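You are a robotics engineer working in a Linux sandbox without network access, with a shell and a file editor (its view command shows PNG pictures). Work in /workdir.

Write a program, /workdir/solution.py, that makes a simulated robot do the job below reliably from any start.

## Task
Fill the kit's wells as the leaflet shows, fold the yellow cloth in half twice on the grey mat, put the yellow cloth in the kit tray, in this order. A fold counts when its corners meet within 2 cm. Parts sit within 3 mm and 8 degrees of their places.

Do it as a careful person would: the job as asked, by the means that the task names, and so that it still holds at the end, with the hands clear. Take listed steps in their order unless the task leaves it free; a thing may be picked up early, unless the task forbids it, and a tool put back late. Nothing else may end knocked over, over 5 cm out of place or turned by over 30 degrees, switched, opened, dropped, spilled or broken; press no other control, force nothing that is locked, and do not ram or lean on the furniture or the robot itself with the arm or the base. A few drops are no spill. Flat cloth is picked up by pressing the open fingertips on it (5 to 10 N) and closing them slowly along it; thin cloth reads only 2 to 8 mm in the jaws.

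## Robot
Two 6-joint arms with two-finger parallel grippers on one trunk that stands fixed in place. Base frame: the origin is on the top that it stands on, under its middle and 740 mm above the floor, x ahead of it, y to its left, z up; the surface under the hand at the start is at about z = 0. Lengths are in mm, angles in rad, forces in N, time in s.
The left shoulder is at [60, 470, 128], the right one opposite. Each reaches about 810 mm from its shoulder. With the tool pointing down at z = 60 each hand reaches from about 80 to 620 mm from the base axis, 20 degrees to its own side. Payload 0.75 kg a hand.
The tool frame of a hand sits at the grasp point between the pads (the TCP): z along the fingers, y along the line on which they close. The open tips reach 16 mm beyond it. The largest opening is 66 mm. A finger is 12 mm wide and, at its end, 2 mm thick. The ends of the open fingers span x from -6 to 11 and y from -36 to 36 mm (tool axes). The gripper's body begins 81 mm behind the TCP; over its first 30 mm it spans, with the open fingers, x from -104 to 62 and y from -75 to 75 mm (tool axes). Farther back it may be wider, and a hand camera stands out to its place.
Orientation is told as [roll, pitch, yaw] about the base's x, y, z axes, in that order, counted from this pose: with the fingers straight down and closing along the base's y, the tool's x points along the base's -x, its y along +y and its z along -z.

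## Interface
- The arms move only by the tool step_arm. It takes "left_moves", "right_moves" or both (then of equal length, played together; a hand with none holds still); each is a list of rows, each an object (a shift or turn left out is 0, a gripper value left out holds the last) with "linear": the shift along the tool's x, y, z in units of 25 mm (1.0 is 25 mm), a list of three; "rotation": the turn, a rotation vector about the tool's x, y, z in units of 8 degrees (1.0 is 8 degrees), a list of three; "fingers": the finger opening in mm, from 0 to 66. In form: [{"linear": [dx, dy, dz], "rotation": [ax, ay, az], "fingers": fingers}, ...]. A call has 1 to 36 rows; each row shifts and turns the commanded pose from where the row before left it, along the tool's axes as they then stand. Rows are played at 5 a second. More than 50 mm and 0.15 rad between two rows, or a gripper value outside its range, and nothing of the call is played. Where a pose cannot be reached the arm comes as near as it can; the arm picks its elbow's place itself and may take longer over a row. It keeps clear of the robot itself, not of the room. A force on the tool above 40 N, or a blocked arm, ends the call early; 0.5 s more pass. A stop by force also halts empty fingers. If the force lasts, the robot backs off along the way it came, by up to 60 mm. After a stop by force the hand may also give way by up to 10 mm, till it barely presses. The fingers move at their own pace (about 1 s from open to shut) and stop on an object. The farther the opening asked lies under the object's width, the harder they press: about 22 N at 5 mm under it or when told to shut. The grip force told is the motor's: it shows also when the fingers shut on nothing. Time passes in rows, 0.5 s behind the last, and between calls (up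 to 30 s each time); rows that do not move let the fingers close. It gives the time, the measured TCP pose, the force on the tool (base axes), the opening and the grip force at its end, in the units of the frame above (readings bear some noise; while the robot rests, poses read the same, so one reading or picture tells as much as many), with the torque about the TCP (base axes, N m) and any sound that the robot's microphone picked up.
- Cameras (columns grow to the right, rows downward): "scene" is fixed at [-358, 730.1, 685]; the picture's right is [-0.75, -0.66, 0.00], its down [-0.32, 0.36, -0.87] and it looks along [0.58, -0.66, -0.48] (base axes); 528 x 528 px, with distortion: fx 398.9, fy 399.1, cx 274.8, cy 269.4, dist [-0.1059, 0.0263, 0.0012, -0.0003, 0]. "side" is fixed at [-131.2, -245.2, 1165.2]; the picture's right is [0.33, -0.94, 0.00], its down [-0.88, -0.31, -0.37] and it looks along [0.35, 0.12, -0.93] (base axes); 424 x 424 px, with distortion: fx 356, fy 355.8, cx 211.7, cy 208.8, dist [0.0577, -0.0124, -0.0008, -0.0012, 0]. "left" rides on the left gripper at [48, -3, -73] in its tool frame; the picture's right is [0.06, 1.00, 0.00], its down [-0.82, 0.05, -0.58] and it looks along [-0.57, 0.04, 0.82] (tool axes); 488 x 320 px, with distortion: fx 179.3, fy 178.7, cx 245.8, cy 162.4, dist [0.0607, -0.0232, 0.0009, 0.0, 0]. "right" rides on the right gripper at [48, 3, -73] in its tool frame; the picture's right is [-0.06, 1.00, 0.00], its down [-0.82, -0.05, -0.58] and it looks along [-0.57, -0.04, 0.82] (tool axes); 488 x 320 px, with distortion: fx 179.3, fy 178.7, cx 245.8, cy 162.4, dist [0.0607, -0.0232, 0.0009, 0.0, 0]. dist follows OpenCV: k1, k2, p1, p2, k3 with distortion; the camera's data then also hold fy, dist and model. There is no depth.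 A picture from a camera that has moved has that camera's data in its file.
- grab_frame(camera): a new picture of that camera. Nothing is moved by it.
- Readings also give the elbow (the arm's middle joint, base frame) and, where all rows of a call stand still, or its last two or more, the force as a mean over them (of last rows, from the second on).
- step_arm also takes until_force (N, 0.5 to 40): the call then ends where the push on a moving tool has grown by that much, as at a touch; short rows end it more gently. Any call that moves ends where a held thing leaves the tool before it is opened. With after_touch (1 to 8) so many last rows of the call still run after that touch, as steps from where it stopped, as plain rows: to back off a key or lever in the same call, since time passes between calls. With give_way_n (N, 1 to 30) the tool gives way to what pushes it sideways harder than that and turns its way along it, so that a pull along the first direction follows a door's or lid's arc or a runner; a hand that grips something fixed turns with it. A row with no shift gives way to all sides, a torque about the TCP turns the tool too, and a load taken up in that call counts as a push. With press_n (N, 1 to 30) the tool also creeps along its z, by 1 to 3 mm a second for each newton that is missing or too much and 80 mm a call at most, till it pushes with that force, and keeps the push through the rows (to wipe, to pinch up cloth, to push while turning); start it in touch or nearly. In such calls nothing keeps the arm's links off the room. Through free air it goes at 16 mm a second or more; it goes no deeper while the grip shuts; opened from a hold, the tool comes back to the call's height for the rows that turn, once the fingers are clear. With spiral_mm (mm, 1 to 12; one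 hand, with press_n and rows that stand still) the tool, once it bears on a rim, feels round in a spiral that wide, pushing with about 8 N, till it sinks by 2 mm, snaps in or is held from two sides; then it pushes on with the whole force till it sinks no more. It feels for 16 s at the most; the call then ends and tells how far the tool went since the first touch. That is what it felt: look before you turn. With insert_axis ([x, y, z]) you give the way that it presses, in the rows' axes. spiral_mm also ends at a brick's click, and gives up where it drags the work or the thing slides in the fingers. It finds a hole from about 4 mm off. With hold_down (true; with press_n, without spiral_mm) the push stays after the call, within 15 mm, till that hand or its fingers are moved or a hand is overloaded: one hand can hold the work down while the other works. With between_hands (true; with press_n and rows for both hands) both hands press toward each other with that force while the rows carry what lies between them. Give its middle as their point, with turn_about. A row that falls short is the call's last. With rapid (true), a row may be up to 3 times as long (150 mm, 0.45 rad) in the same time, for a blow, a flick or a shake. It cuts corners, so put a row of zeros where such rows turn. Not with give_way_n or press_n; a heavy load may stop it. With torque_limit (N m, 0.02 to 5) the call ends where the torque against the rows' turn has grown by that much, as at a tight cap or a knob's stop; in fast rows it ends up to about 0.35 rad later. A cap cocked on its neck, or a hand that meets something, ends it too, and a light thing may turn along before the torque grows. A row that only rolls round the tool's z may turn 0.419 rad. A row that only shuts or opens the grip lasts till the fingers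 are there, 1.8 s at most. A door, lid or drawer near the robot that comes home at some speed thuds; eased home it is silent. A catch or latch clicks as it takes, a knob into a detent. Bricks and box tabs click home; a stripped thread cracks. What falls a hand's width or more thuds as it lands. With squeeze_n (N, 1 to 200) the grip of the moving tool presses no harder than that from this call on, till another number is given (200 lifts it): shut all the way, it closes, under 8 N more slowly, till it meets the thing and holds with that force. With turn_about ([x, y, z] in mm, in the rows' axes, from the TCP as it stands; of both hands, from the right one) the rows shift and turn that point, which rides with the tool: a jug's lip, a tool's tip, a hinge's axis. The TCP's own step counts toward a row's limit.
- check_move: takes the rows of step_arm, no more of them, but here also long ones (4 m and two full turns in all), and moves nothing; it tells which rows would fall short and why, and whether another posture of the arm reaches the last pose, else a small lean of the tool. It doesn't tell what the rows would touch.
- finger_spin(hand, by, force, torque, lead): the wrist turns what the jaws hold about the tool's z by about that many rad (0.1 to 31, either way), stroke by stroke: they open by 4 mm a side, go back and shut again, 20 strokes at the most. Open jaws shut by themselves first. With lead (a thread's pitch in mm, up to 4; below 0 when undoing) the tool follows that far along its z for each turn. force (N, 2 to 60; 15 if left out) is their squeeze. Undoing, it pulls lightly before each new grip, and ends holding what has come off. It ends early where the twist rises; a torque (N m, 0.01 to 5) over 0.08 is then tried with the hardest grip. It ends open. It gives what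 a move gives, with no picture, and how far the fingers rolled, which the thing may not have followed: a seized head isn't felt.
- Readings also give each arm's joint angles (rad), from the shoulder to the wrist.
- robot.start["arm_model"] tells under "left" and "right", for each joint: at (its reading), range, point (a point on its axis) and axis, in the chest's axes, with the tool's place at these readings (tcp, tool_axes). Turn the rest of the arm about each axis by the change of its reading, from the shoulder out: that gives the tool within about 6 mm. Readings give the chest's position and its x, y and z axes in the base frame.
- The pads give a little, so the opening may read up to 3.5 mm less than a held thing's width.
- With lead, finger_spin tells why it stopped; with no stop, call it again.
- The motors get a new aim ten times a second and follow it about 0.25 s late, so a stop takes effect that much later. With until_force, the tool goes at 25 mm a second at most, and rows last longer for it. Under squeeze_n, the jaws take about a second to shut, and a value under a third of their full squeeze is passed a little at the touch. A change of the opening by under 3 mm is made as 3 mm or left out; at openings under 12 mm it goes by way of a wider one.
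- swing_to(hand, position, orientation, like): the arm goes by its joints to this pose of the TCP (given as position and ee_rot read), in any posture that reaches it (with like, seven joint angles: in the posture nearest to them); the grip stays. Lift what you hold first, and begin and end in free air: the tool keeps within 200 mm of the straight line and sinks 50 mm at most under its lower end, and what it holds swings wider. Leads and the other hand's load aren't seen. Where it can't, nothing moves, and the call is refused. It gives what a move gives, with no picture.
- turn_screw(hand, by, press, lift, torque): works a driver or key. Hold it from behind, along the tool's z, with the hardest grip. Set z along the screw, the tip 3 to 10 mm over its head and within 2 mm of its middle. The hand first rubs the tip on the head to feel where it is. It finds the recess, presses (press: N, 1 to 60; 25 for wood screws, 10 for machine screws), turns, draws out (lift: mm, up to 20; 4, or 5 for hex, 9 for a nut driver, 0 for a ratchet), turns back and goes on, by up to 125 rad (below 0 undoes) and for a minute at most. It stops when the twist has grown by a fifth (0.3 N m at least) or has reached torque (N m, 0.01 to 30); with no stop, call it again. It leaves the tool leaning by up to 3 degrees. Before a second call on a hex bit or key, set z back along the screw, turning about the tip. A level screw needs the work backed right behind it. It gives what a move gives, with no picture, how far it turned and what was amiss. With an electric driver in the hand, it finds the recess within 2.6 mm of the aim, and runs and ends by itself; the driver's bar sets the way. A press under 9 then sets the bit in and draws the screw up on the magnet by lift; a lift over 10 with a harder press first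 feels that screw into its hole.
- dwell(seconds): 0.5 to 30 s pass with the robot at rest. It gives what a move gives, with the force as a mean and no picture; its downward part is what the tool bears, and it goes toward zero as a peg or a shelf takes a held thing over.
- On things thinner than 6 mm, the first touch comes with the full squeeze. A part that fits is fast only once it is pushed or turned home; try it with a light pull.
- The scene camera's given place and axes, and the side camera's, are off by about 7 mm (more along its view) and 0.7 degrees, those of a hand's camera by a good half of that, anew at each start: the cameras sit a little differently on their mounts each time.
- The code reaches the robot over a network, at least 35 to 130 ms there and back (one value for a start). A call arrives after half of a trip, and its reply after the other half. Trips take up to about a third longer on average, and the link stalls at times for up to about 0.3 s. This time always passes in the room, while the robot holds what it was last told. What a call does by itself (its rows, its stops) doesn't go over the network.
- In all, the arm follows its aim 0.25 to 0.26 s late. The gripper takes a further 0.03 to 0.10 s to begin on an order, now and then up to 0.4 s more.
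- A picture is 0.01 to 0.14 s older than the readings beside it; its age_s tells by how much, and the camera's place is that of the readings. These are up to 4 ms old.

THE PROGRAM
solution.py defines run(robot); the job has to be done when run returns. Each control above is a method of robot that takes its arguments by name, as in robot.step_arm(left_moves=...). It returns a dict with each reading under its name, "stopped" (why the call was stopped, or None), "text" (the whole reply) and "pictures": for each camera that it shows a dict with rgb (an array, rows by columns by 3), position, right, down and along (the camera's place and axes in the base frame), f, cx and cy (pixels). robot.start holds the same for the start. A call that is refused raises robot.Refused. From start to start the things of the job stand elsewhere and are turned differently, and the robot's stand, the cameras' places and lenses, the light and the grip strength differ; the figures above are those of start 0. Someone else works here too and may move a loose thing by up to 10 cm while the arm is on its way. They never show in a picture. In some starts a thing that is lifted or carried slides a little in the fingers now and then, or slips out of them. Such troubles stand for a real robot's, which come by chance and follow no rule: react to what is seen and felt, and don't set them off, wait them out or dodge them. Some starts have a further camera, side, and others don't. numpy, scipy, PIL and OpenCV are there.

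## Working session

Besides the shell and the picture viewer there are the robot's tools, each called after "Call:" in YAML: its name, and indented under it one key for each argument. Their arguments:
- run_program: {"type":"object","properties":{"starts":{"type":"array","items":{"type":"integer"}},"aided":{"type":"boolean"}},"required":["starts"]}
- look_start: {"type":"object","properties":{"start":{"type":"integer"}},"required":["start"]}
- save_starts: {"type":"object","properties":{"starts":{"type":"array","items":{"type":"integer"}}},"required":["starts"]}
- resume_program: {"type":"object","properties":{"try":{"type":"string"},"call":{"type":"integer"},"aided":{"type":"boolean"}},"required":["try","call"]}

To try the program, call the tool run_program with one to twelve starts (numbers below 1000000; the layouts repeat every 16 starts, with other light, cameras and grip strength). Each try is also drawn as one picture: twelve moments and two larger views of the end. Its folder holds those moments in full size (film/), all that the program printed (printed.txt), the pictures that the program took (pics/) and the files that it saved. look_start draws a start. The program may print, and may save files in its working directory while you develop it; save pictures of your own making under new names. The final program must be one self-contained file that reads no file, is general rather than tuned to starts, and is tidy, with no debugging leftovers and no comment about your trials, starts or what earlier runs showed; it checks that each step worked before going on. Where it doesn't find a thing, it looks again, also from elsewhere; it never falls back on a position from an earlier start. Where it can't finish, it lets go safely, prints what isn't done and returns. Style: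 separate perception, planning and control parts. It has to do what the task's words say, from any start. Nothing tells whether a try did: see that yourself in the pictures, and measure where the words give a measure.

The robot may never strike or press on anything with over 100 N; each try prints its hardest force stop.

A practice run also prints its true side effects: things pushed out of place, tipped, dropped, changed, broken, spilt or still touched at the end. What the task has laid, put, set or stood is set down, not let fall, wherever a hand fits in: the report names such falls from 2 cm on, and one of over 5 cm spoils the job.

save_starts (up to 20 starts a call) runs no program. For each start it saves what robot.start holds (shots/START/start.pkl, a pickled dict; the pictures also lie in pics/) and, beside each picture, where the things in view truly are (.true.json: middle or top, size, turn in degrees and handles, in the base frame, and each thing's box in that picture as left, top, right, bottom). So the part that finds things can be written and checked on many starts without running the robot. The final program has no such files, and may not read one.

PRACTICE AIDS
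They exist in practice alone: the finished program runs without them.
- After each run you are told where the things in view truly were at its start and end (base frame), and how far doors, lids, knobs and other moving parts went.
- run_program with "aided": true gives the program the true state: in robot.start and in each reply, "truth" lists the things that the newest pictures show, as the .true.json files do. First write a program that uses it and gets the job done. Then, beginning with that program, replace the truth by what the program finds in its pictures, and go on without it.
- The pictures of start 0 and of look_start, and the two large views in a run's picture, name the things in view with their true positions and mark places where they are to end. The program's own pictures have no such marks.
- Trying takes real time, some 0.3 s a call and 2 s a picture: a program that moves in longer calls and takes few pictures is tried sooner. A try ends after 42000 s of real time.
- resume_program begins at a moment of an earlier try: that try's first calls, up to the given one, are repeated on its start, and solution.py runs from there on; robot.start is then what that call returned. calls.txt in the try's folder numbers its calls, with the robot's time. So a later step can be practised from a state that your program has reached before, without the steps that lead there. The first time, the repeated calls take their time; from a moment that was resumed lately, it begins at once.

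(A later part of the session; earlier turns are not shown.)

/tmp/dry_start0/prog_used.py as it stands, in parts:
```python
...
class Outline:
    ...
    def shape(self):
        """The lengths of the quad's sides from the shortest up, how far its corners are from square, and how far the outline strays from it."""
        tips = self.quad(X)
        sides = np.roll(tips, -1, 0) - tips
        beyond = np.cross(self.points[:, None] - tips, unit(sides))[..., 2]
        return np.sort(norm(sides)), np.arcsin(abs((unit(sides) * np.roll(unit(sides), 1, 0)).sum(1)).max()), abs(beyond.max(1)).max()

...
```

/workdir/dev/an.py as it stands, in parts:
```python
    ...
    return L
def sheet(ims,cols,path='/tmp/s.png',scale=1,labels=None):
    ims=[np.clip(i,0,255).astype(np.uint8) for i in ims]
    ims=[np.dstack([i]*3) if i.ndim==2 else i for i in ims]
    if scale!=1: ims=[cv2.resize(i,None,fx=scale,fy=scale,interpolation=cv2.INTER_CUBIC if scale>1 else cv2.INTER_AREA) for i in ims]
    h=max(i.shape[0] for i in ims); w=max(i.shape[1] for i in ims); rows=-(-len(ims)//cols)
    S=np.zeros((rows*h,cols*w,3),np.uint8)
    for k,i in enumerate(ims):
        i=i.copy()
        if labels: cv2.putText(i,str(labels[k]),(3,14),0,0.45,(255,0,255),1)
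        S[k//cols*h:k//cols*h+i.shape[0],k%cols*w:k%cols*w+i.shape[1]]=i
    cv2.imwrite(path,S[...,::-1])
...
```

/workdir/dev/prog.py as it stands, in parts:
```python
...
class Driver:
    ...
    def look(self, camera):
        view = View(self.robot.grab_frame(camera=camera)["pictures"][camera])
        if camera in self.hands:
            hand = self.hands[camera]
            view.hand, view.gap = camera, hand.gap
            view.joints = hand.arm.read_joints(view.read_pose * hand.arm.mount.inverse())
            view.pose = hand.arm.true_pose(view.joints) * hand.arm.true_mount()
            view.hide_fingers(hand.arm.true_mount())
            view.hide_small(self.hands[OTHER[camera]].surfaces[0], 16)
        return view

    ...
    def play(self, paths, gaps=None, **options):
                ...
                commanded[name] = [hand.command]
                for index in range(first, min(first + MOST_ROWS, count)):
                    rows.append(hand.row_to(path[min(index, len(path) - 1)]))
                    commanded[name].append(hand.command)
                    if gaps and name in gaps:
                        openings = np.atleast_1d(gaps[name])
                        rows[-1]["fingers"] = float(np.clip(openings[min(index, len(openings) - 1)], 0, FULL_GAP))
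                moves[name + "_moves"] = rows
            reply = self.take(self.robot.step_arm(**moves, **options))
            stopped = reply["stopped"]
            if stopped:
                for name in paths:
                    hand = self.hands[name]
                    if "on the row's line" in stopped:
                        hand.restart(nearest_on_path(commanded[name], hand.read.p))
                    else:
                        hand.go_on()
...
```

Call:
run_program:
  starts: [211,212,213,214,215,216,217,218,219,220,221,222]
  aided: false

```text
start 211: the program ran to its end; ended at 839 s after 505 calls; force stops 0; side effects: none; picture: runs/045_start211/film.png
truly, at the start (base frame, mm): swab tube middle [306.0, 11.0, 42.0], turned -102.0 degrees; air blower middle [336.0, -263.0, 49.0], turned 91.0 degrees; dust brush middle [398.0, -360.0, 35.0], turned -177.0 degrees; spray bottle middle [311.0, -344.0, 51.0], turned -143.0 degrees; putty jar middle [416.0, -433.0, 23.0], turned -75.0 degrees; yellow cloth middle [233.0, 100.0, 22.0], its own corners [[152.0, 150.0, 5.0], [220.0, 94.0, 1.0], [197.0, 60.0, 22.0], [280.0, 206.0, 1.0]], 24% lying open; grey mat top [272.0, -70.0, 0.0], turned -90.0 degrees; kit tray top [93.0, -220.0, 4.0], turned -90.0 degrees; scrap tray middle [237.0, 685.0, 12.0], turned -90.0 degrees; leaflet middle [436.0, 860.0, 133.0], turned -90.0 degrees; kit tray middle [125.0, -220.0, 15.0], turned -90.0 degrees; leaflet middle [527.0, -95.0, 133.0], turned -91.0 degrees
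truly, at the end (base frame, mm): swab tube middle [226.0, -278.0, 46.0], turned -117.0 degrees; air blower middle [227.0, -230.0, 53.0], turned 105.0 degrees; dust brush middle [225.0, -319.0, 39.0], turned -162.0 degrees; spray bottle middle [225.0, -122.0, 55.0], turned -97.0 degrees; putty jar middle [226.0, -173.0, 27.0], turned -15.0 degrees; yellow cloth middle [90.0, -221.0, 8.0], its own corners [[19.0, -151.0, 10.0], [20.0, -154.0, 5.0], [22.0, -150.0, 6.0], [20.0, -149.0, 9.0]], 27% lying open; grey mat top [272.0, -70.0, 0.0], turned -90.0 degrees; kit tray top [93.0, -220.0, 4.0], turned -90.0 degrees; kit tray middle [125.0, -220.0, 15.0], turned -90.0 degrees; scrap tray middle [237.0, 685.0, 12.0], turned -90.0 degrees; parts board middle [107.0, 700.0, 7.0], turned -90.0 degrees; leaflet middle [527.0, -95.0, 133.0], turned -91.0 degrees
Done: the wells are filled, and the cloth is folded twice and lies in the tray.

start 212: the program ran to its end; ended at 181 s after 136 calls; force stops 0; side effects: none; picture: runs/045_start212/film.png
truly, at the start (base frame, mm): swab tube middle [264.0, -8.0, 42.0], turned 162.0 degrees; air blower middle [323.0, -110.0, 49.0], turned -92.0 degrees; dust brush middle [325.0, -4.0, 35.0], turned -9.0 degrees; spray bottle middle [334.0, -186.0, 51.0], turned 121.0 degrees; putty jar middle [325.0, -302.0, 23.0], turned 23.0 degrees; yellow cloth middle [151.0, 102.0, 20.0], its own corners [[68.0, 150.0, 6.0], [132.0, 86.0, 1.0], [170.0, -30.0, 27.0], [228.0, 200.0, 1.0]], 31% lying open; grey mat top [272.0, -70.0, 0.0], turned -90.0 degrees; kit tray top [93.0, -220.0, 4.0], turned -90.0 degrees; leaflet middle [500.0, -136.0, 133.0], turned -92.0 degrees; kit tray middle [125.0, -220.0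, 15.0], turned -90.0 degrees
truly, at the end (base frame, mm): swab tube middle [225.0, -277.0, 46.0], turned 148.0 degrees; air blower middle [300.0, -226.0, 16.0], turned 180.0 degrees; dust brush middle [325.0, -4.0, 35.0], turned -9.0 degrees; spray bottle middle [335.0, -186.0, 51.0], turned 121.0 degrees; putty jar middle [325.0, -302.0, 23.0], turned 23.0 degrees; yellow cloth middle [151.0, 102.0, 20.0], its own corners [[68.0, 150.0, 6.0], [132.0, 86.0, 1.0], [170.0, -30.0, 27.0], [228.0, 200.0, 1.0]], 31% lying open; grey mat top [272.0, -70.0, 0.0], turned -90.0 degrees; kit tray top [93.0, -220.0, 4.0], turned -90.0 degrees; kit tray middle [125.0, -220.0, 15.0], turned -90.0 degrees; leaflet middle [500.0, -136.0, 133.0], turned -92.0 degrees
Not done: fill the wells, fold the cloth twice, put the folded cloth in the tray.  Reason: the air blower doesn't go into its well.

start 213: the program ran to its end; ended at 1259 s after 765 calls; force stops 0; side effects: none; picture: runs/045_start213/film.png
truly, at the start (base frame, mm): swab tube middle [354.0, -346.0, 42.0], turned 5.0 degrees; air blower middle [310.0, -440.0, 49.0], turned -113.0 degrees; dust brush middle [347.0, -68.0, 35.0], turned -154.0 degrees; spray bottle middle [374.0, -245.0, 51.0], turned -150.0 degrees; putty jar middle [298.0, -242.0, 23.0], turned -179.0 degrees; yellow cloth middle [220.0, 62.0, 23.0], its own corners [[167.0, 145.0, 7.0], [204.0, 58.0, 1.0], [152.0, 38.0, 1.0], [315.0, 104.0, 1.0]], 23% lying open; grey mat top [272.0, -70.0, 0.0], turned -90.0 degrees; kit tray top [93.0, -220.0, 4.0], turned -90.0 degrees; scrap tray middle [237.0, 685.0, 12.0], turned -90.0 degrees; kit tray middle [125.0, -220.0, 15.0], turned -90.0 degrees; leaflet middle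 [524.0, -128.0, 133.0], turned -93.0 degrees; leaflet middle [436.0, 860.0, 133.0], turned -90.0 degrees; new charging board middle [107.0, 700.0, 15.0], turned -90.0 degrees; parts board middle [107.0, 700.0, 7.0], turned -90.0 degrees
truly, at the end (base frame, mm): swab tube middle [227.0, -278.0, 46.0], turned 35.0 degrees; air blower middle [226.0, -229.0, 53.0], turned -67.0 degrees; dust brush middle [226.0, -320.0, 39.0], turned -169.0 degrees; spray bottle middle [226.0, -121.0, 55.0], turned -120.0 degrees; putty jar middle [225.0, -175.0, 27.0], turned 120.0 degrees; yellow cloth middle [96.0, -221.0, 8.0], its own corners [[29.0, -153.0, 11.0], [24.0, -157.0, 5.0], [25.0, -150.0, 7.0], [30.0, -148.0, 9.0]], 26% lying open; grey mat top [272.0, -70.0, 0.0], turned -90.0 degrees; kit tray top [93.0, -220.0, 4.0], turned -90.0 degrees; kit tray middle [125.0, -220.0, 15.0], turned -90.0 degrees; scrap tray middle [237.0, 685.0, 12.0], turned -90.0 degrees; new charging board middle [107.0, 700.0, 15.0], turned -90.0 degrees; parts board middle [107.0, 700.0, 7.0], turned -90.0 degrees; leaflet middle [524.0, -128.0, 133.0], turned -93.0 degrees
Done: the wells are filled, and the cloth is folded twice and lies in the tray.

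start 214: the program ran to its end; ended at 2792 s after 1601 calls; force stops 0; side effects: none; picture: runs/045_start214/film.png
truly, at the start (base frame, mm): swab tube middle [247.0, -26.0, 42.0], turned 55.0 degrees; air blower middle [333.0, -232.0, 49.0], turned -8.0 degrees; dust brush middle [361.0, -5.0, 35.0], turned 151.0 degrees; spray bottle middle [268.0, -422.0, 51.0], turned -173.0 degrees; putty jar middle [376.0, -393.0, 23.0], turned -88.0 degrees; yellow cloth middle [208.0, 52.0, 21.0], its own corners [[151.0, 126.0, 6.0], [201.0, 50.0, 1.0], [159.0, 36.0, 39.0], [279.0, 141.0, 1.0]], 26% lying open; grey mat top [272.0, -70.0, 0.0], turned -90.0 degrees; kit tray top [93.0, -220.0, 4.0], turned -90.0 degrees; scrap tray middle [237.0, 685.0, 12.0], turned -90.0 degrees; leaflet middle [436.0, 860.0, 133.0], turned -90.0 degrees; parts board middle [107.0, 700.0, 7.0], turned -90.0 degrees; kit tray middle [125.0, -220.0, 15.0], turned -90.0 degrees
truly, at the end (base frame, mm): swab tube middle [226.0, -278.0, 46.0], turned 40.0 degrees; air blower middle [226.0, -230.0, 53.0], turned 8.0 degrees; dust brush middle [225.0, -319.0, 39.0], turned 120.0 degrees; spray bottle middle [227.0, -122.0, 55.0], turned -128.0 degrees; putty jar middle [226.0, -173.0, 27.0], turned -42.0 degrees; yellow cloth middle [200.0, 100.0, 4.0], its own corners [[171.0, 191.0, 4.0], [186.0, 176.0, 8.0], [183.0, 199.0, 16.0], [168.0, 185.0, 16.0]], 27% lying open; grey mat top [272.0, -70.0, 0.0], turned -90.0 degrees; kit tray top [93.0, -220.0, 4.0], turned -90.0 degrees; kit tray middle [125.0, -220.0, 15.0], turned -90.0 degrees; leaflet middle [526.0, -70.0, 133.0], turned -90.0 degrees
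Not done: put the folded cloth in the tray.  Reason: the cloth doesn't come to lie as it should.

start 215: the program ran to its end; ended at 219 s after 142 calls; force stops 0; side effects: none; picture: runs/045_start215/film.png
truly, at the start (base frame, mm): swab tube middle [296.0, -68.0, 42.0], turned -47.0 degrees; air blower middle [362.0, -46.0, 49.0], turned -31.0 degrees; dust brush middle [352.0, -259.0, 35.0], turned -70.0 degrees; spray bottle middle [447.0, -370.0, 51.0], turned 78.0 degrees; putty jar middle [334.0, -174.0, 23.0], turned 36.0 degrees; yellow cloth middle [201.0, 108.0, 19.0], its own corners [[154.0, 202.0, 27.0], [191.0, 116.0, 1.0], [152.0, 33.0, 15.0], [283.0, 182.0, 1.0]], 31% lying open; grey mat top [272.0, -70.0, 0.0], turned -90.0 degrees; kit tray top [93.0, -220.0, 4.0], turned -90.0 degrees; leaflet middle [526.0, -93.0, 133.0], turned -90.0 degrees; kit tray middle [125.0, -220.0, 15.0], turned -90.0 degrees
truly, at the end (base frame, mm): swab tube middle [225.0, -278.0, 46.0], turned -61.0 degrees; air blower middle [227.0, -228.0, 53.0], turned -28.0 degrees; dust brush middle [226.0, -319.0, 39.0], turned -69.0 degrees; spray bottle middle [225.0, -122.0, 55.0], turned 123.0 degrees; putty jar middle [225.0, -173.0, 37.0], turned 53.0 degrees; yellow cloth middle [201.0, 108.0, 19.0], its own corners [[154.0, 202.0, 27.0], [191.0, 116.0, 1.0], [152.0, 33.0, 15.0], [283.0, 182.0, 1.0]], 31% lying open; grey mat top [272.0, -70.0, 0.0], turned -90.0 degrees; kit tray top [93.0, -220.0, 4.0], turned -90.0 degrees; leaflet middle [526.0, -93.0, 133.0], turned -90.0 degrees; scrap tray middle [237.0, 685.0, 12.0], turned -90.0 degrees; kit tray middle [125.0, -220.0, 15.0], turned -90.0 degrees; new charging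 board middle [107.0, 700.0, 15.0], turned -90.0 degrees; parts board middle [107.0, 700.0, 7.0], turned -90.0 degrees
Not done: fill the wells, fold the cloth twice, put the folded cloth in the tray.  Reason: the putty jar isn't found standing anywhere.

start 216: the program ran to its end; ended at 864 s after 528 calls; force stops 0; side effects: none; picture: runs/045_start216/film.png
truly, at the start (base frame, mm): swab tube middle [286.0, -36.0, 42.0], turned 13.0 degrees; air blower middle [366.0, -389.0, 49.0], turned -4.0 degrees; dust brush middle [224.0, -36.0, 35.0], turned 114.0 degrees; spray bottle middle [278.0, -337.0, 51.0], turned 105.0 degrees; putty jar middle [311.0, -190.0, 23.0], turned 74.0 degrees; yellow cloth middle [176.0, 66.0, 20.0], its own corners [[96.0, 117.0, 1.0], [166.0, 70.0, 1.0], [130.0, 17.0, 16.0], [233.0, 173.0, 1.0]], 26% lying open; grey mat top [222.0, -70.0, 0.0], turned -90.0 degrees; kit tray top [43.0, -220.0, 4.0], turned -90.0 degrees; scrap tray middle [187.0, 685.0, 12.0], turned -90.0 degrees; leaflet middle [476.0, -70.0, 133.0], turned -90.0 degrees; kit tray middle [75.0, -220.0, 15.0], turned -90.0 degrees; leaflet middle [386.0, 860.0, 133.0], turned -90.0 degrees
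truly, at the end (base frame, mm): swab tube middle [176.0, -277.0, 46.0], turned 14.0 degrees; air blower middle [176.0, -230.0, 53.0], turned 56.0 degrees; dust brush middle [175.0, -320.0, 39.0], turned 84.0 degrees; spray bottle middle [176.0, -122.0, 55.0], turned 151.0 degrees; putty jar middle [175.0, -175.0, 27.0], turned 90.0 degrees; yellow cloth middle [43.0, -221.0, 8.0], its own corners [[-24.0, -149.0, 10.0], [-28.0, -154.0, 5.0], [-26.0, -149.0, 6.0], [-23.0, -147.0, 9.0]], 27% lying open; grey mat top [222.0, -70.0, 0.0], turned -90.0 degrees; kit tray top [43.0, -220.0, 4.0], turned -90.0 degrees; kit tray middle [75.0, -220.0, 15.0], turned -90.0 degrees; scrap tray middle [187.0, 685.0, 12.0], turned -90.0 degrees; leaflet middle [476.0, -70.0, 133.0], turned -90.0 degrees; new charging board middle [57.0, 700.0, 15.0], turned -90.0 degrees; parts board middle [57.0, 700.0, 7.0], turned -90.0 degrees
Done: the wells are filled, and the cloth is folded twice and lies in the tray.

start 217: the program ran to its end; ended at 2081 s after 1339 calls; force stops 0; side effects: none; picture: runs/045_start217/film.png
truly, at the start (base frame, mm): swab tube middle [353.0, -131.0, 42.0], turned 37.0 degrees; air blower middle [362.0, -301.0, 49.0], turned -117.0 degrees; dust brush middle [324.0, -407.0, 35.0], turned 98.0 degrees; spray bottle middle [355.0, 51.0, 51.0], turned -41.0 degrees; putty jar middle [282.0, -474.0, 23.0], turned -63.0 degrees; yellow cloth middle [197.0, 106.0, 20.0], its own corners [[131.0, 180.0, 4.0], [184.0, 104.0, 1.0], [154.0, 90.0, 33.0], [279.0, 196.0, 1.0]], 25% lying open; grey mat top [272.0, -70.0, 0.0], turned -90.0 degrees; kit tray top [93.0, -220.0, 4.0], turned -90.0 degrees; scrap tray middle [237.0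, 685.0, 12.0], turned -90.0 degrees; leaflet middle [436.0, 860.0, 133.0], turned -90.0 degrees; kit tray middle [125.0, -220.0, 15.0], turned -90.0 degrees
truly, at the end (base frame, mm): swab tube middle [226.0, -278.0, 46.0], turned 36.0 degrees; air blower middle [227.0, -230.0, 53.0], turned -163.0 degrees; dust brush middle [226.0, -319.0, 39.0], turned 133.0 degrees; spray bottle middle [225.0, -122.0, 55.0], turned -41.0 degrees; putty jar middle [226.0, -175.0, 27.0], turned -4.0 degrees; yellow cloth middle [257.0, 173.0, 2.0], its own corners [[125.0, 12.0, 1.0], [391.0, 64.0, 12.0], [388.0, 337.0, 1.0], [96.0, 302.0, 1.0]], 100% lying open; grey mat top [272.0, -70.0, 0.0], turned -90.0 degrees; kit tray top [93.0, -220.0, 4.0], turned -90.0 degrees; kit tray middle [125.0, -220.0, 15.0], turned -90.0 degrees; leaflet middle [511.0, -96.0, 133.0], turned -92.0 degrees
Not done: fold the cloth twice, put the folded cloth in the tray.  Reason: the cloth doesn't come to lie as it should.

start 218: the program ran to its end; ended at 550 s after 352 calls; force stops 0; side effects: none; picture: runs/045_start218/film.png
truly, at the start (base frame, mm): swab tube middle [300.0, -216.0, 42.0], turned 75.0 degrees; air blower middle [318.0, -405.0, 49.0], turned -74.0 degrees; dust brush middle [353.0, -128.0, 35.0], turned -60.0 degrees; spray bottle middle [329.0, -300.0, 51.0], turned -113.0 degrees; putty jar middle [378.0, -214.0, 23.0], turned -69.0 degrees; yellow cloth middle [139.0, 89.0, 23.0], its own corners [[79.0, 157.0, 14.0], [120.0, 85.0, 1.0], [68.0, 62.0, 7.0], [245.0, 115.0, 1.0]], 23% lying open; grey mat top [272.0, -70.0, 0.0], turned -90.0 degrees; kit tray top [93.0, -220.0, 4.0], turned -90.0 degrees; scrap tray middle [237.0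, 685.0, 12.0], turned -90.0 degrees; kit tray middle [125.0, -220.0, 15.0], turned -90.0 degrees; leaflet middle [436.0, 860.0, 133.0], turned -90.0 degrees; parts board middle [107.0, 700.0, 7.0], turned -90.0 degrees
truly, at the end (base frame, mm): swab tube middle [225.0, -278.0, 46.0], turned 75.0 degrees; air blower middle [226.0, -230.0, 53.0], turned -29.0 degrees; dust brush middle [225.0, -320.0, 39.0], turned -76.0 degrees; spray bottle middle [225.0, -122.0, 55.0], turned -83.0 degrees; putty jar middle [225.0, -175.0, 27.0], turned -54.0 degrees; yellow cloth middle [99.0, -224.0, 8.0], its own corners [[36.0, -153.0, 17.0], [28.0, -158.0, 5.0], [31.0, -151.0, 5.0], [38.0, -151.0, 17.0]], 26% lying open; grey mat top [272.0, -70.0, 0.0], turned -90.0 degrees; kit tray top [93.0, -220.0, 4.0], turned -90.0 degrees; kit tray middle [125.0, -220.0, 15.0], turned -90.0 degrees; scrap tray middle [237.0, 685.0, 12.0], turned -90.0 degrees; parts board middle [107.0, 700.0, 7.0], turned -90.0 degrees; leaflet middle [533.0, -81.0, 133.0], turned -90.0 degrees
Done: the wells are filled, and the cloth is folded twice and lies in the tray.

start 219: the program ran to its end; ended at 473 s after 323 calls; force stops 0; side effects: none; picture: runs/045_start219/film.png
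truly, at the start (base frame, mm): swab tube middle [303.0, -67.0, 42.0], turned -129.0 degrees; air blower middle [231.0, -413.0, 49.0], turned 85.0 degrees; dust brush middle [389.0, -97.0, 35.0], turned -158.0 degrees; spray bottle middle [405.0, -331.0, 51.0], turned 56.0 degrees; putty jar middle [335.0, -170.0, 23.0], turned 34.0 degrees; yellow cloth middle [151.0, 38.0, 21.0], its own corners [[81.0, 98.0, 5.0], [137.0, 35.0, 1.0], [122.0, 3.0, 45.0], [184.0, 134.0, 1.0]], 23% lying open; grey mat top [272.0, -70.0, 0.0], turned -90.0 degrees; kit tray top [93.0, -220.0, 4.0], turned -90.0 degrees; scrap tray middle [237.0, 685.0, 12.0], turned -90.0 degrees; leaflet middle [436.0, 860.0, 133.0], turned -90.0 degrees
truly, at the end (base frame, mm): swab tube middle [225.0, -278.0, 46.0], turned -144.0 degrees; air blower middle [225.0, -230.0, 53.0], turned 117.0 degrees; dust brush middle [225.0, -320.0, 39.0], turned -159.0 degrees; spray bottle middle [225.0, -122.0, 55.0], turned 102.0 degrees; putty jar middle [225.0, -175.0, 27.0], turned 49.0 degrees; yellow cloth middle [93.0, -222.0, 8.0], its own corners [[22.0, -150.0, 12.0], [25.0, -153.0, 5.0], [28.0, -153.0, 7.0], [23.0, -150.0, 10.0]], 27% lying open; grey mat top [272.0, -70.0, 0.0], turned -90.0 degrees; kit tray top [93.0, -220.0, 4.0], turned -90.0 degrees; kit tray middle [125.0, -220.0, 15.0], turned -90.0 degrees; scrap tray middle [237.0, 685.0, 12.0], turned -90.0 degrees; parts board middle [107.0, 700.0, 7.0], turned -90.0 degrees; leaflet middle [526.0, -70.0, 133.0], turned -90.0 degrees
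Done: the wells are filled, and the cloth is folded twice and lies in the tray.

start 220: the program ran to its end; ended at 481 s after 314 calls; force stops 0; side effects: none; picture: runs/045_start220/film.png
truly, at the start (base frame, mm): swab tube middle [353.0, 23.0, 42.0], turned 160.0 degrees; air blower middle [311.0, -51.0, 49.0], turned -8.0 degrees; dust brush middle [331.0, -145.0, 35.0], turned 135.0 degrees; spray bottle middle [376.0, -217.0, 51.0], turned -71.0 degrees; putty jar middle [376.0, -402.0, 23.0], turned -127.0 degrees; yellow cloth middle [113.0, 116.0, 20.0], its own corners [[45.0, 178.0, 4.0], [105.0, 121.0, 1.0], [67.0, 81.0, 35.0], [168.0, 216.0, 1.0]], 27% lying open; grey mat top [272.0, -70.0, 0.0], turned -90.0 degrees; kit tray top [93.0, -220.0, 4.0], turned -90.0 degrees; leaflet middle [528.0, -72.0, 133.0], turned -91.0 degrees; kit tray middle [125.0, -220.0, 15.0], turned -90.0 degrees
truly, at the end (base frame, mm): swab tube middle [226.0, -277.0, 46.0], turned 141.0 degrees; air blower middle [227.0, -229.0, 53.0], turned -9.0 degrees; dust brush middle [226.0, -320.0, 39.0], turned 119.0 degrees; spray bottle middle [225.0, -122.0, 55.0], turned -41.0 degrees; putty jar middle [225.0, -175.0, 27.0], turned -82.0 degrees; yellow cloth middle [84.0, -208.0, 8.0], its own corners [[12.0, -143.0, 5.0], [16.0, -134.0, 8.0], [13.0, -135.0, 10.0], [11.0, -143.0, 10.0]], 27% lying open; grey mat top [272.0, -70.0, 0.0], turned -90.0 degrees; kit tray top [93.0, -220.0, 4.0], turned -90.0 degrees; kit tray middle [125.0, -220.0, 15.0], turned -90.0 degrees; scrap tray middle [237.0, 685.0, 12.0], turned -90.0 degrees; parts board middle [107.0, 700.0, 7.0], turned -90.0 degrees; leaflet middle [528.0, -72.0,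 133.0], turned -91.0 degrees
Done: the wells are filled, and the cloth is folded twice and lies in the tray.

start 221: the program ran to its end; ended at 510 s after 318 calls; force stops 0; side effects: none; picture: runs/045_start221/film.png
truly, at the start (base frame, mm): swab tube middle [338.0, 3.0, 42.0], turned 64.0 degrees; air blower middle [360.0, -377.0, 49.0], turned -96.0 degrees; dust brush middle [259.0, -16.0, 35.0], turned 178.0 degrees; spray bottle middle [315.0, -234.0, 51.0], turned -35.0 degrees; putty jar middle [324.0, -312.0, 23.0], turned 71.0 degrees; yellow cloth middle [169.0, 60.0, 20.0], its own corners [[102.0, 128.0, 1.0], [162.0, 65.0, 1.0], [119.0, 28.0, 29.0], [228.0, 160.0, 1.0]], 26% lying open; grey mat top [272.0, -70.0, 0.0], turned -90.0 degrees; kit tray top [93.0, -220.0, 4.0], turned -90.0 degrees; leaflet middle [507.0, -87.0, 133.0], turned -94.0 degrees; kit tray middle [125.0, -220.0, 15.0], turned -90.0 degrees
truly, at the end (base frame, mm): swab tube middle [226.0, -278.0, 46.0], turned 50.0 degrees; air blower middle [225.0, -230.0, 53.0], turned -81.0 degrees; dust brush middle [225.0, -320.0, 39.0], turned 149.0 degrees; spray bottle middle [226.0, -121.0, 55.0], turned -20.0 degrees; putty jar middle [226.0, -174.0, 27.0], turned 102.0 degrees; yellow cloth middle [93.0, -220.0, 7.0], its own corners [[22.0, -152.0, 13.0], [23.0, -152.0, 5.0], [29.0, -146.0, 7.0], [23.0, -146.0, 10.0]], 27% lying open; grey mat top [272.0, -70.0, 0.0], turned -90.0 degrees; kit tray top [93.0, -220.0, 4.0], turned -90.0 degrees; kit tray middle [125.0, -220.0, 15.0], turned -90.0 degrees; scrap tray middle [237.0, 685.0, 12.0], turned -90.0 degrees; new charging board middle [107.0, 700.0, 15.0], turned -90.0 degrees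; parts board middle [107.0, 700.0, 7.0], turned -90.0 degrees; leaflet middle [507.0, -87.0, 133.0], turned -94.0 degrees
Done: the wells are filled, and the cloth is folded twice and lies in the tray.

start 222: the program ran to its end; ended at 778 s after 494 calls; force stops 0; side effects: none; picture: runs/045_start222/film.png
truly, at the start (base frame, mm): swab tube middle [343.0, -132.0, 42.0], turned 14.0 degrees; air blower middle [367.0, -382.0, 49.0], turned 29.0 degrees; dust brush middle [375.0, -299.0, 35.0], turned 90.0 degrees; spray bottle middle [348.0, -453.0, 51.0], turned 174.0 degrees; putty jar middle [326.0, -239.0, 23.0], turned -9.0 degrees; yellow cloth middle [129.0, 65.0, 21.0], its own corners [[45.0, 128.0, 8.0], [110.0, 61.0, 1.0], [87.0, 5.0, 12.0], [231.0, 154.0, 1.0]], 30% lying open; grey mat top [272.0, -70.0, 0.0], turned -90.0 degrees; kit tray top [93.0, -220.0, 4.0], turned -90.0 degrees; leaflet middle [519.0, -31.0, 133.0], turned -90.0 degrees; kit tray middle [125.0, -220.0, 15.0], turned -90.0 degrees
truly, at the end (base frame, mm): swab tube middle [225.0, -278.0, 46.0], turned 14.0 degrees; air blower middle [225.0, -229.0, 53.0], turned 73.0 degrees; dust brush middle [226.0, -320.0, 39.0], turned 99.0 degrees; spray bottle middle [225.0, -122.0, 55.0], turned -127.0 degrees; putty jar middle [226.0, -175.0, 27.0], turned 5.0 degrees; yellow cloth middle [92.0, -222.0, 8.0], its own corners [[25.0, -150.0, 13.0], [21.0, -159.0, 8.0], [22.0, -152.0, 9.0], [28.0, -149.0, 12.0]], 27% lying open; grey mat top [272.0, -70.0, 0.0], turned -90.0 degrees; kit tray top [93.0, -220.0, 4.0], turned -90.0 degrees; kit tray middle [125.0, -220.0, 15.0], turned -90.0 degrees; scrap tray middle [237.0, 685.0, 12.0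], turned -90.0 degrees; parts board middle [107.0, 700.0, 7.0], turned -90.0 degrees
Done: the wells are filled, and the cloth is folded twice and lies in the tray.
```

```bash
cd /workdir; cat runs/045_start212/calls.txt | tr '\n' ';' | sed 's/step_arm/S/g; s/grab_frame/G/g; s/ s / /g' | cut -c1-2500; echo; ls runs/045_start212/pics | grep png | tr '\n' ' '; cat runs/045_start212/printed.txt | tail -5 | cut -c1-300
```

```text
1 0.8 swing_to;2 1.5 swing_to;3 2.7 S;4 5.3 S;5 5.3 G;6 5.4 G;7 7.8 S;8 7.8 G;9 7.9 G;10 10.9 S;11 10.9 G;12 11.0 G;13 13.4 S;14 13.4 G;15 13.5 G;16 16.3 S;17 16.6 G;18 16.6 G;19 19.4 S;20 19.5 G;21 19.5 G;22 21.5 S;23 21.6 G;24 21.6 G;25 24.2 S;26 24.2 G;27 24.3 G;28 56.9 S;29 59.8 S;30 59.8 G;31 61.4 S;32 61.5 G;33 62.3 S;34 63.5 S;35 64.6 S;36 65.4 S;37 68.4 S;38 68.4 G;39 69.4 S;40 70.6 S;41 71.7 S;42 74.2 S;43 75.1 S;44 76.7 S;45 76.8 G;46 79.7 S;47 80.0 G;48 82.0 S;49 82.0 G;50 82.8 S;51 83.6 S;52 84.4 S;53 85.5 S;54 86.7 S;55 89.2 S;56 90.5 S;57 91.3 S;58 94.0 S;59 94.1 G;60 97.1 S;61 97.1 G;62 98.1 S;63 100.2 S;64 100.3 G;65 105.5 S;66 105.5 G;67 106.3 S;68 107.1 S;69 112.9 S;70 112.9 G;71 115.9 S;72 116.0 G;73 116.9 S;74 118.9 S;75 118.9 G;76 121.0 S;77 121.0 G;78 121.9 S;79 122.7 S;80 124.0 S;81 124.1 G;82 127.0 S;83 127.1 G;84 128.0 S;85 130.0 S;86 130.0 G;87 132.2 S;88 132.2 G;89 133.1 S;90 133.8 S;91 135.2 S;92 135.2 G;93 138.2 S;94 138.3 G;95 139.2 S;96 141.2 S;97 141.2 G;98 143.4 S;99 143.4 G;100 144.2 S;101 145.0 S;102 146.4 S;103 146.4 G;104 149.4 S;105 149.5 G;106 150.3 S;107 152.3 S;108 152.3 G;109 154.5 S;110 154.5 G;111 155.4 S;112 156.2 S;113 157.6 S;114 157.6 G;115 160.6 S;116 160.6 G;117 161.6 S;118 163.6 S;119 163.6 G;120 165.8 S;121 165.8 G;122 168.0 S;123 168.1 G;124 169.7 S;125 170.5 S;126 171.8 S;127 171.9 G;128 174.8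 S;129 174.9 G;130 175.8 S;131 177.8 S;132 177.8 G;133 178.6 swing_to;134 179.4 S;135 180.2 swing_to;136 180.9 S;

000_left.png 000_right.png 000_scene.png 000_side.png 006_left.png 007_right.png 009_left.png 010_right.png 013_left.png 014_right.png 016_left.png 017_right.png 020_left.png 021_right.png 023_left.png 024_right.png 027_left.png 028_right.png 030_left.png 031_right.png 035_right.png 037_right.png 045_right.png 053_right.png 056_right.png 058_right.png 070_right.png 073_right.png 076_right.png 079_right.png 084_right.png 086_right.png 090_right.png 092_right.png 096_right.png 099_right.png 102_right.png 104_right.png 109_right.png 111_right.png 115_right.png 117_right.png 121_right.png 124_right.png 127_right.png 129_right.png 134_right.png 136_right.png 139_right.png 141_right.png 144_right.png 148_right.png 150_right.png 154_right.png Not done: fill the wells, fold the cloth twice, put the folded cloth in the tray.  Reason: the air blower doesn't go into its well.
```

View /workdir/runs/045_start212/film.png

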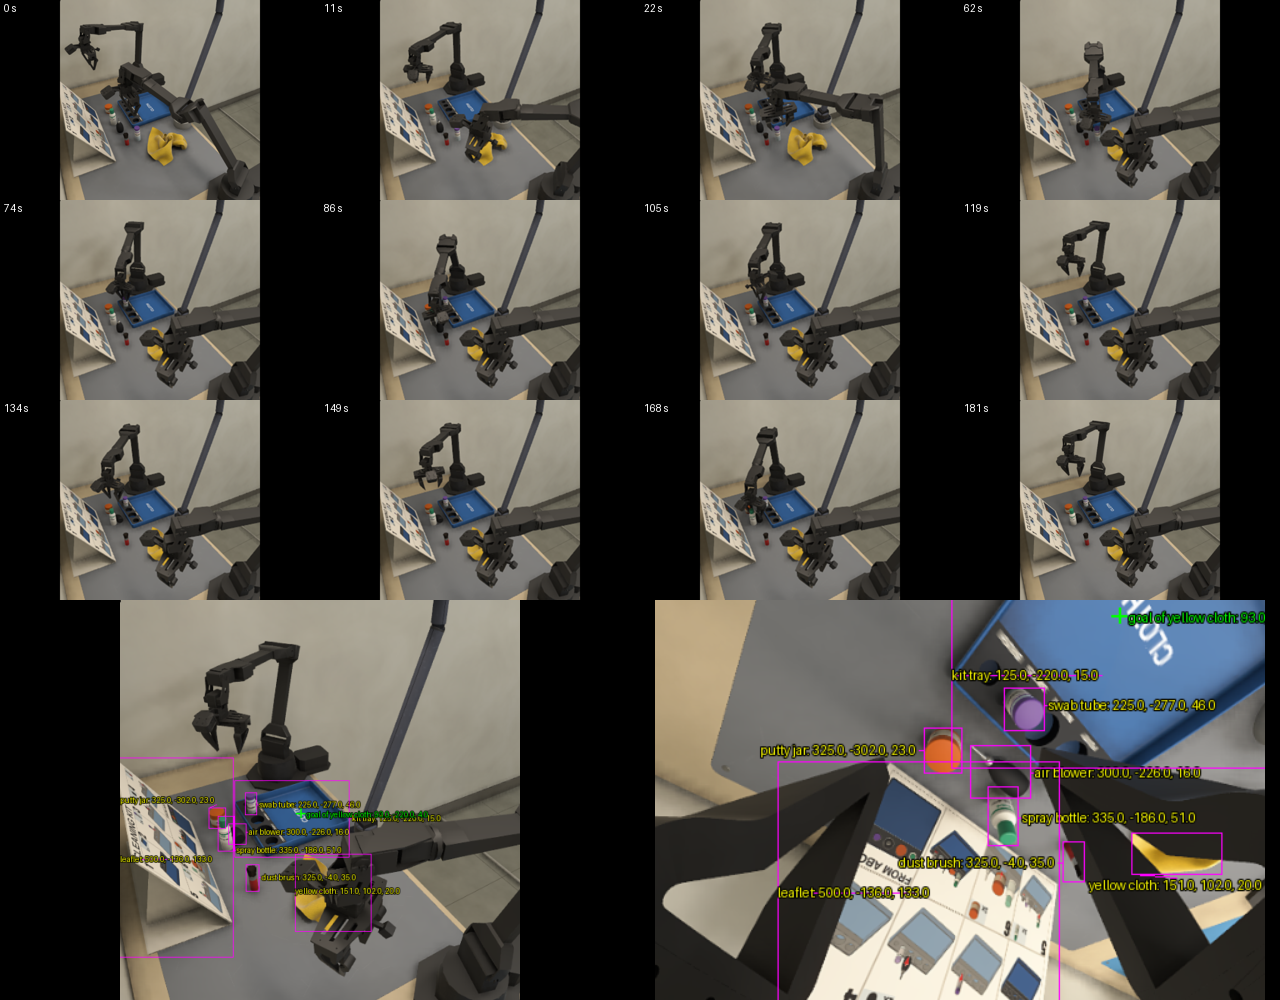

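```bash
cd /workdir && cat > dev/sheet.py <<'EOF'
"""sheet.py COLS SCALE RUN_DIR name name ... -> /tmp/s.png"""
import sys,cv2,numpy as np,glob
cols,scale,d=int(sys.argv[1]),float(sys.argv[2]),sys.argv[3]
ims=[]
for n in sys.argv[4:]:
    if '/' in n: d,n=n.rsplit('/',1)
    f=(glob.glob(f'/workdir/runs/{d}/pics/{n}*.png')+glob.glob(f'/workdir/runs/{d}/film/{n}*.png'))[0]
    im=cv2.resize(cv2.imread(f),None,fx=scale,fy=scale,interpolation=cv2.INTER_AREA if scale<1 else cv2.INTER_CUBIC)
    cv2.putText(im,f.split('/')[-1][:-4],(3,14),0,.5,(0,0,255),2); ims.append(im)
h,w=max(i.shape[0] for i in ims),max(i.shape[1] for i in ims)
S=np.zeros((h*((len(ims)+cols-1)//cols),w*cols,3),np.uint8)
for k,i in enumerate(ims): S[k//cols*h:k//cols*h+i.shape[0],k%cols*w:k%cols*w+i.shape[1]]=i
cv2.imwrite('/tmp/s.png',S)
EOF
python3 dev/sheet.py 3 0.9 045_start212 056 058 070 073 076 079 084 086 090; cat runs/045_start212/pics/070_right.json; ls runs/045_start212/
```

```text
{"position": [170.9, -206.8, 293.6], "right": [-0.2274, 0.9734, 0.0293], "down": [0.8691, 0.1892, 0.457], "along": [0.4393, 0.1293, -0.889], "f": 179.3, "cx": 245.8, "cy": 162.4, "fy": 178.7, "dist": [0.0607, -0.0232, 0.0009, 0.0, 0], "model": "radial", "age_s": 0.033}calls.txt
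film
film.png
pics
printed.txt
solution.py
```

View /tmp/s.png

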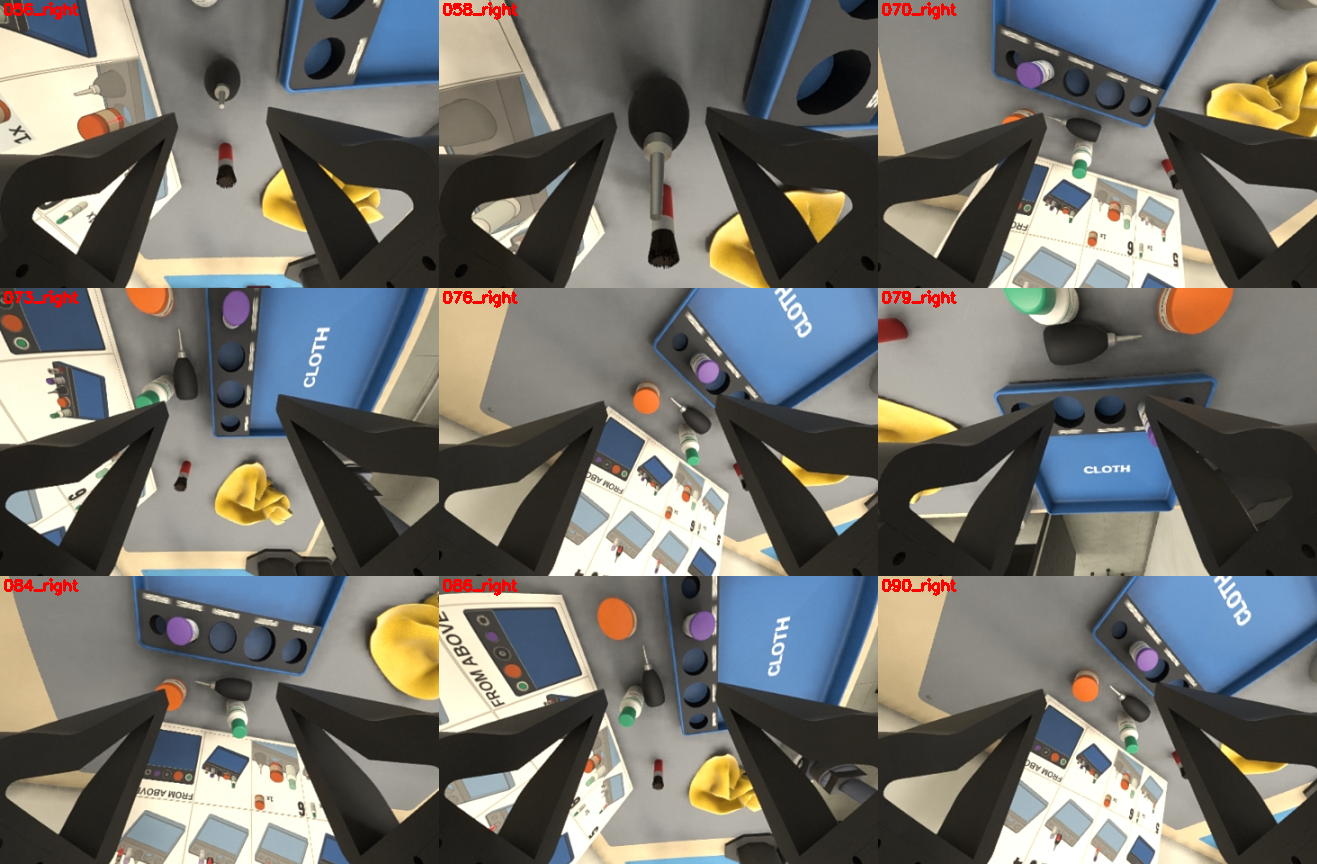

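```bash
cd /workdir && tail -n +92 runs/045_start215/calls.txt | tr '\n' ';' | sed 's/step_arm/S/g; s/grab_frame/G/g; s/ s / /g' | cut -c1-2500; echo; L=$(ls runs/045_start215/pics | grep right.png | cut -c1-3 | tail -n +26); echo $L; python3 dev/sheet.py 3 0.9 045_start215 $(echo $L | cut -d' ' -f1-9)
```

```text
92 143.7 G;93 144.8 S;94 146.0 S;95 147.2 S;96 148.4 S;97 150.9 S;98 151.9 S;99 153.5 S;100 153.6 G;101 157.6 S;102 157.7 G;103 159.0 S;104 160.4 S;105 160.5 G;106 162.3 S;107 163.6 S;108 166.0 S;109 167.4 S;110 168.4 S;111 170.9 S;112 171.0 G;113 174.0 S;114 174.1 G;115 178.6 S;116 178.7 G;117 181.7 S;118 181.9 G;119 184.6 S;120 184.7 G;121 187.7 S;122 187.8 G;123 190.8 S;124 190.9 G;125 194.0 S;126 194.1 G;127 197.1 S;128 197.2 G;129 200.2 S;130 200.3 G;131 205.8 S;132 205.9 G;133 208.9 S;134 209.1 G;135 211.9 S;136 212.0 G;137 215.1 S;138 215.2 G;139 216.9 swing_to;140 217.7 S;141 218.5 swing_to;142 219.3 S;

121 125 133 135 137 140 142 144 146 149 151 153 156 158 160 162
```

View /tmp/s.png

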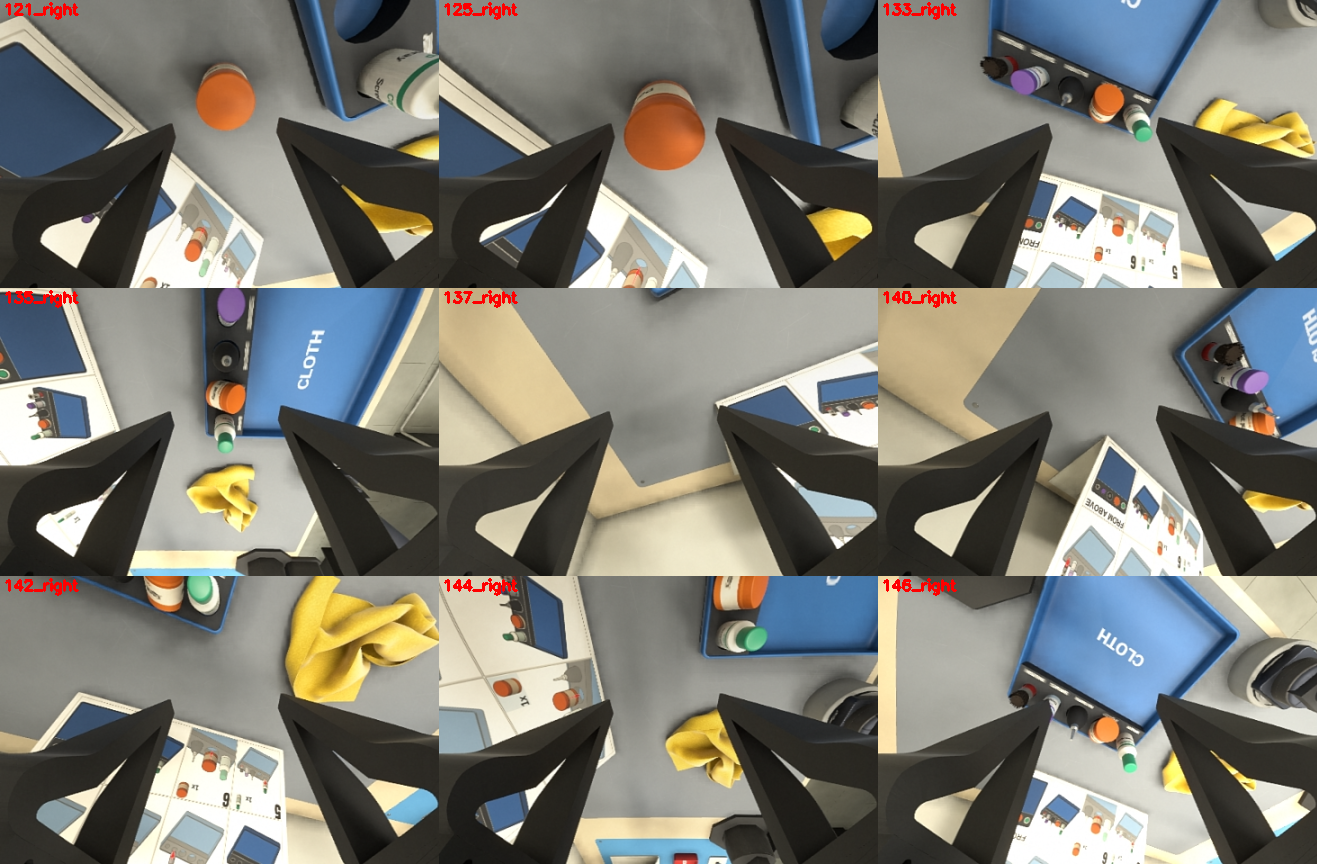

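Call:
save_starts:
  starts: [211,212,213,214,215,216,217,218,219,220,221,222]

```text
shots/211: start.pkl, pics/000_scene.true.json, pics/000_right.true.json, pics/000_left.true.json, pics/000_side.true.json
shots/212: start.pkl, pics/000_scene.true.json, pics/000_right.true.json, pics/000_left.true.json, pics/000_side.true.json
shots/213: start.pkl, pics/000_scene.true.json, pics/000_right.true.json, pics/000_left.true.json, pics/000_side.true.json
shots/214: start.pkl, pics/000_scene.true.json, pics/000_right.true.json, pics/000_left.true.json, pics/000_side.true.json
shots/215: start.pkl, pics/000_scene.true.json, pics/000_right.true.json, pics/000_left.true.json, pics/000_side.true.json
shots/216: start.pkl, pics/000_scene.true.json, pics/000_right.true.json, pics/000_left.true.json, pics/000_side.true.json
shots/217: start.pkl, pics/000_scene.true.json, pics/000_right.true.json, pics/000_left.true.json, pics/000_side.true.json
shots/218: start.pkl, pics/000_scene.true.json, pics/000_right.true.json, pics/000_left.true.json, pics/000_side.true.json
shots/219: start.pkl, pics/000_scene.true.json, pics/000_right.true.json, pics/000_left.true.json, pics/000_side.true.json
shots/220: start.pkl, pics/000_scene.true.json, pics/000_right.true.json, pics/000_left.true.json, pics/000_side.true.json
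shots/221: start.pkl, pics/000_scene.true.json, pics/000_right.true.json, pics/000_left.true.json, pics/000_side.true.json
shots/222: start.pkl, pics/000_scene.true.json, pics/000_right.true.json, pics/000_left.true.json, pics/000_side.true.json
```

```bash
cd /workdir && cat dev/post.py | head -50; sed -n 1,60p dev/an.py
```

```text
import sys; sys.path.insert(0,'/workdir/dev')
from orth import *
# post.py index cols half cell runs...: the index-th look of each run, contrast stretched
def one(run,k,half,cell):
    L,sc,vs=calibrated(run); off=L['keep']['off']; tag,a,b=L['keep']['looks'][k]
    t=L['calls'][b-1]['truth']['yellow cloth']; C=off(np.array(t['own_corners'])); mid=(C.min(0)+C.max(0))/4+off(np.array(t['centre']))/2
    im=top([v for v in vs if a<=v.index<b],mid,half,cell).astype(float); y=(im[...,0]+im[...,1])/2-im[...,2]>50
    lo,hi=np.percentile(im[y][:,1],[1,99.5]); g=np.clip((im[...,1]-lo)/(hi-lo),0,1)*215+40
    im=np.where(y[...,None],g[...,None]*[1,1,.6],im*.35).astype(np.uint8).copy()
    for j,c in enumerate(C):
        p=((mid+half-c)[[1,0]]/cell).astype(int); cv2.circle(im,tuple(p),3,(255,0,0),1); cv2.putText(im,f'{j}:{c[2]:.0f}',tuple(p+[5,5]),0,0.36,(255,40,40),1)
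    return im,f"{run[9:]}/{k} {t['lies_open']} t{t['top_z']:.0f}"
if __name__=='__main__':
    r=[one(x.split('/')[0],int(x.split('/')[1]) if '/' in x else int(sys.argv[1]),float(sys.argv[3]),float(sys.argv[4])) for x in sys.argv[5:]]
    sheet([x[0] for x in r],int(sys.argv[2]),labels=[x[1] for x in r])
import sys,pickle,glob
sys.path.insert(0,'/workdir/dev')
import numpy as np, cv2
from prog import *
import prog as P
np.set_printoptions(precision=1,suppress=True,linewidth=200)
def load(run):
    f=open(glob.glob(f'/workdir/runs/{run}*/log.pkl')[0] if 'start' not in run else f'/workdir/runs/{run}/log.pkl','rb'); L=dict(calls=[])
    while True:
        try: x=pickle.load(f)
        except (EOFError,pickle.UnpicklingError): break
        L.update(x) if 'keep' in x else L['calls'].append(x)
    if 'first' in L.get('keep',{}): L['calls'][0]=L['keep']['first']
    return L
def sheet(ims,cols,path='/tmp/s.png',scale=1,labels=None):
    ims=[np.clip(i,0,255).astype(np.uint8) for i in ims]
    ims=[np.dstack([i]*3) if i.ndim==2 else i for i in ims]
    if scale!=1: ims=[cv2.resize(i,None,fx=scale,fy=scale,interpolation=cv2.INTER_CUBIC if scale>1 else cv2.INTER_AREA) for i in ims]
    h=max(i.shape[0] for i in ims); w=max(i.shape[1] for i in ims); rows=-(-len(ims)//cols)
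    S=np.zeros((rows*h,cols*w,3),np.uint8)
    for k,i in enumerate(ims):
        i=i.copy()
        if labels: cv2.putText(i,str(labels[k]),(3,14),0,0.45,(255,0,255),1)
        S[k//cols*h:k//cols*h+i.shape[0],k%cols*w:k%cols*w+i.shape[1]]=i
    cv2.imwrite(path,S[...,::-1])
def dots(im,px,col=(255,0,0),s=1,r=1):
    for p in np.reshape(px,(-1,2)):
        if abs(p).max()<5000: cv2.circle(im,tuple(int(round(v*16)) for v in ((p+.5)*s-.5)),int(r*16),col,-1,cv2.LINE_AA,4)
def big(v,s): return cv2.resize(np.clip(v.rgb,0,255).astype(np.uint8),None,fx=s,fy=s,interpolation=cv2.INTER_CUBIC)
def grabs(L,cam=None):
    return [(i,c) for i,c in enumerate(L['calls']) if c['name']=='grab_frame' and (cam is None or c['kw']['camera']==cam)]
def rebuild(L,upto=None):
    """driver + hand views from a log"""
    class R: start=L['calls'][0]['reply']
    d=Driver(R()); views=[]; mounts={'left':[],'right':[]}
    for i,c in enumerate(L['calls'][:upto]):
        if c['name']=='grab_frame':
            cam=c['kw']['camera']; v=View(c['reply']['pictures'][cam]); v.index=i; v.truth=c['truth']
            if cam in d.hands:
                h=d.hands[cam]; v.hand=cam; v.gap=h.gap; mounts[cam].append(h.read.inverse()*v.read_pose); views.append(v)
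        elif 'left_position' in c['reply']: d.take(c['reply'])
    for n,a in d.arms.items():
        if mounts[n]: a.mount=Pose(np.mean([m.p for m in mounts[n]],0),Rotation.from_matrix([m.R for m in mounts[n]]).mean().as_matrix())
    for v in views: a=d.arms[v.hand]; v.joints=a.read_joints(v.read_pose*a.mount.inverse())
    return d,views
def calibrated(run):
    """log, scene, all hand views with calibrated poses"""
    L=load(run); d,views=rebuild(L); arms=L['keep']['arms']
    for v in views:
        a=arms[v.hand]; v.joints=a.read_joints(v.read_pose*a.mount.inverse()); v.pose=a.true_pose(v.joints)*a.true_mount(); v.hide_fingers(a.true_mount())
    return L,L['keep']['scene'],views
```

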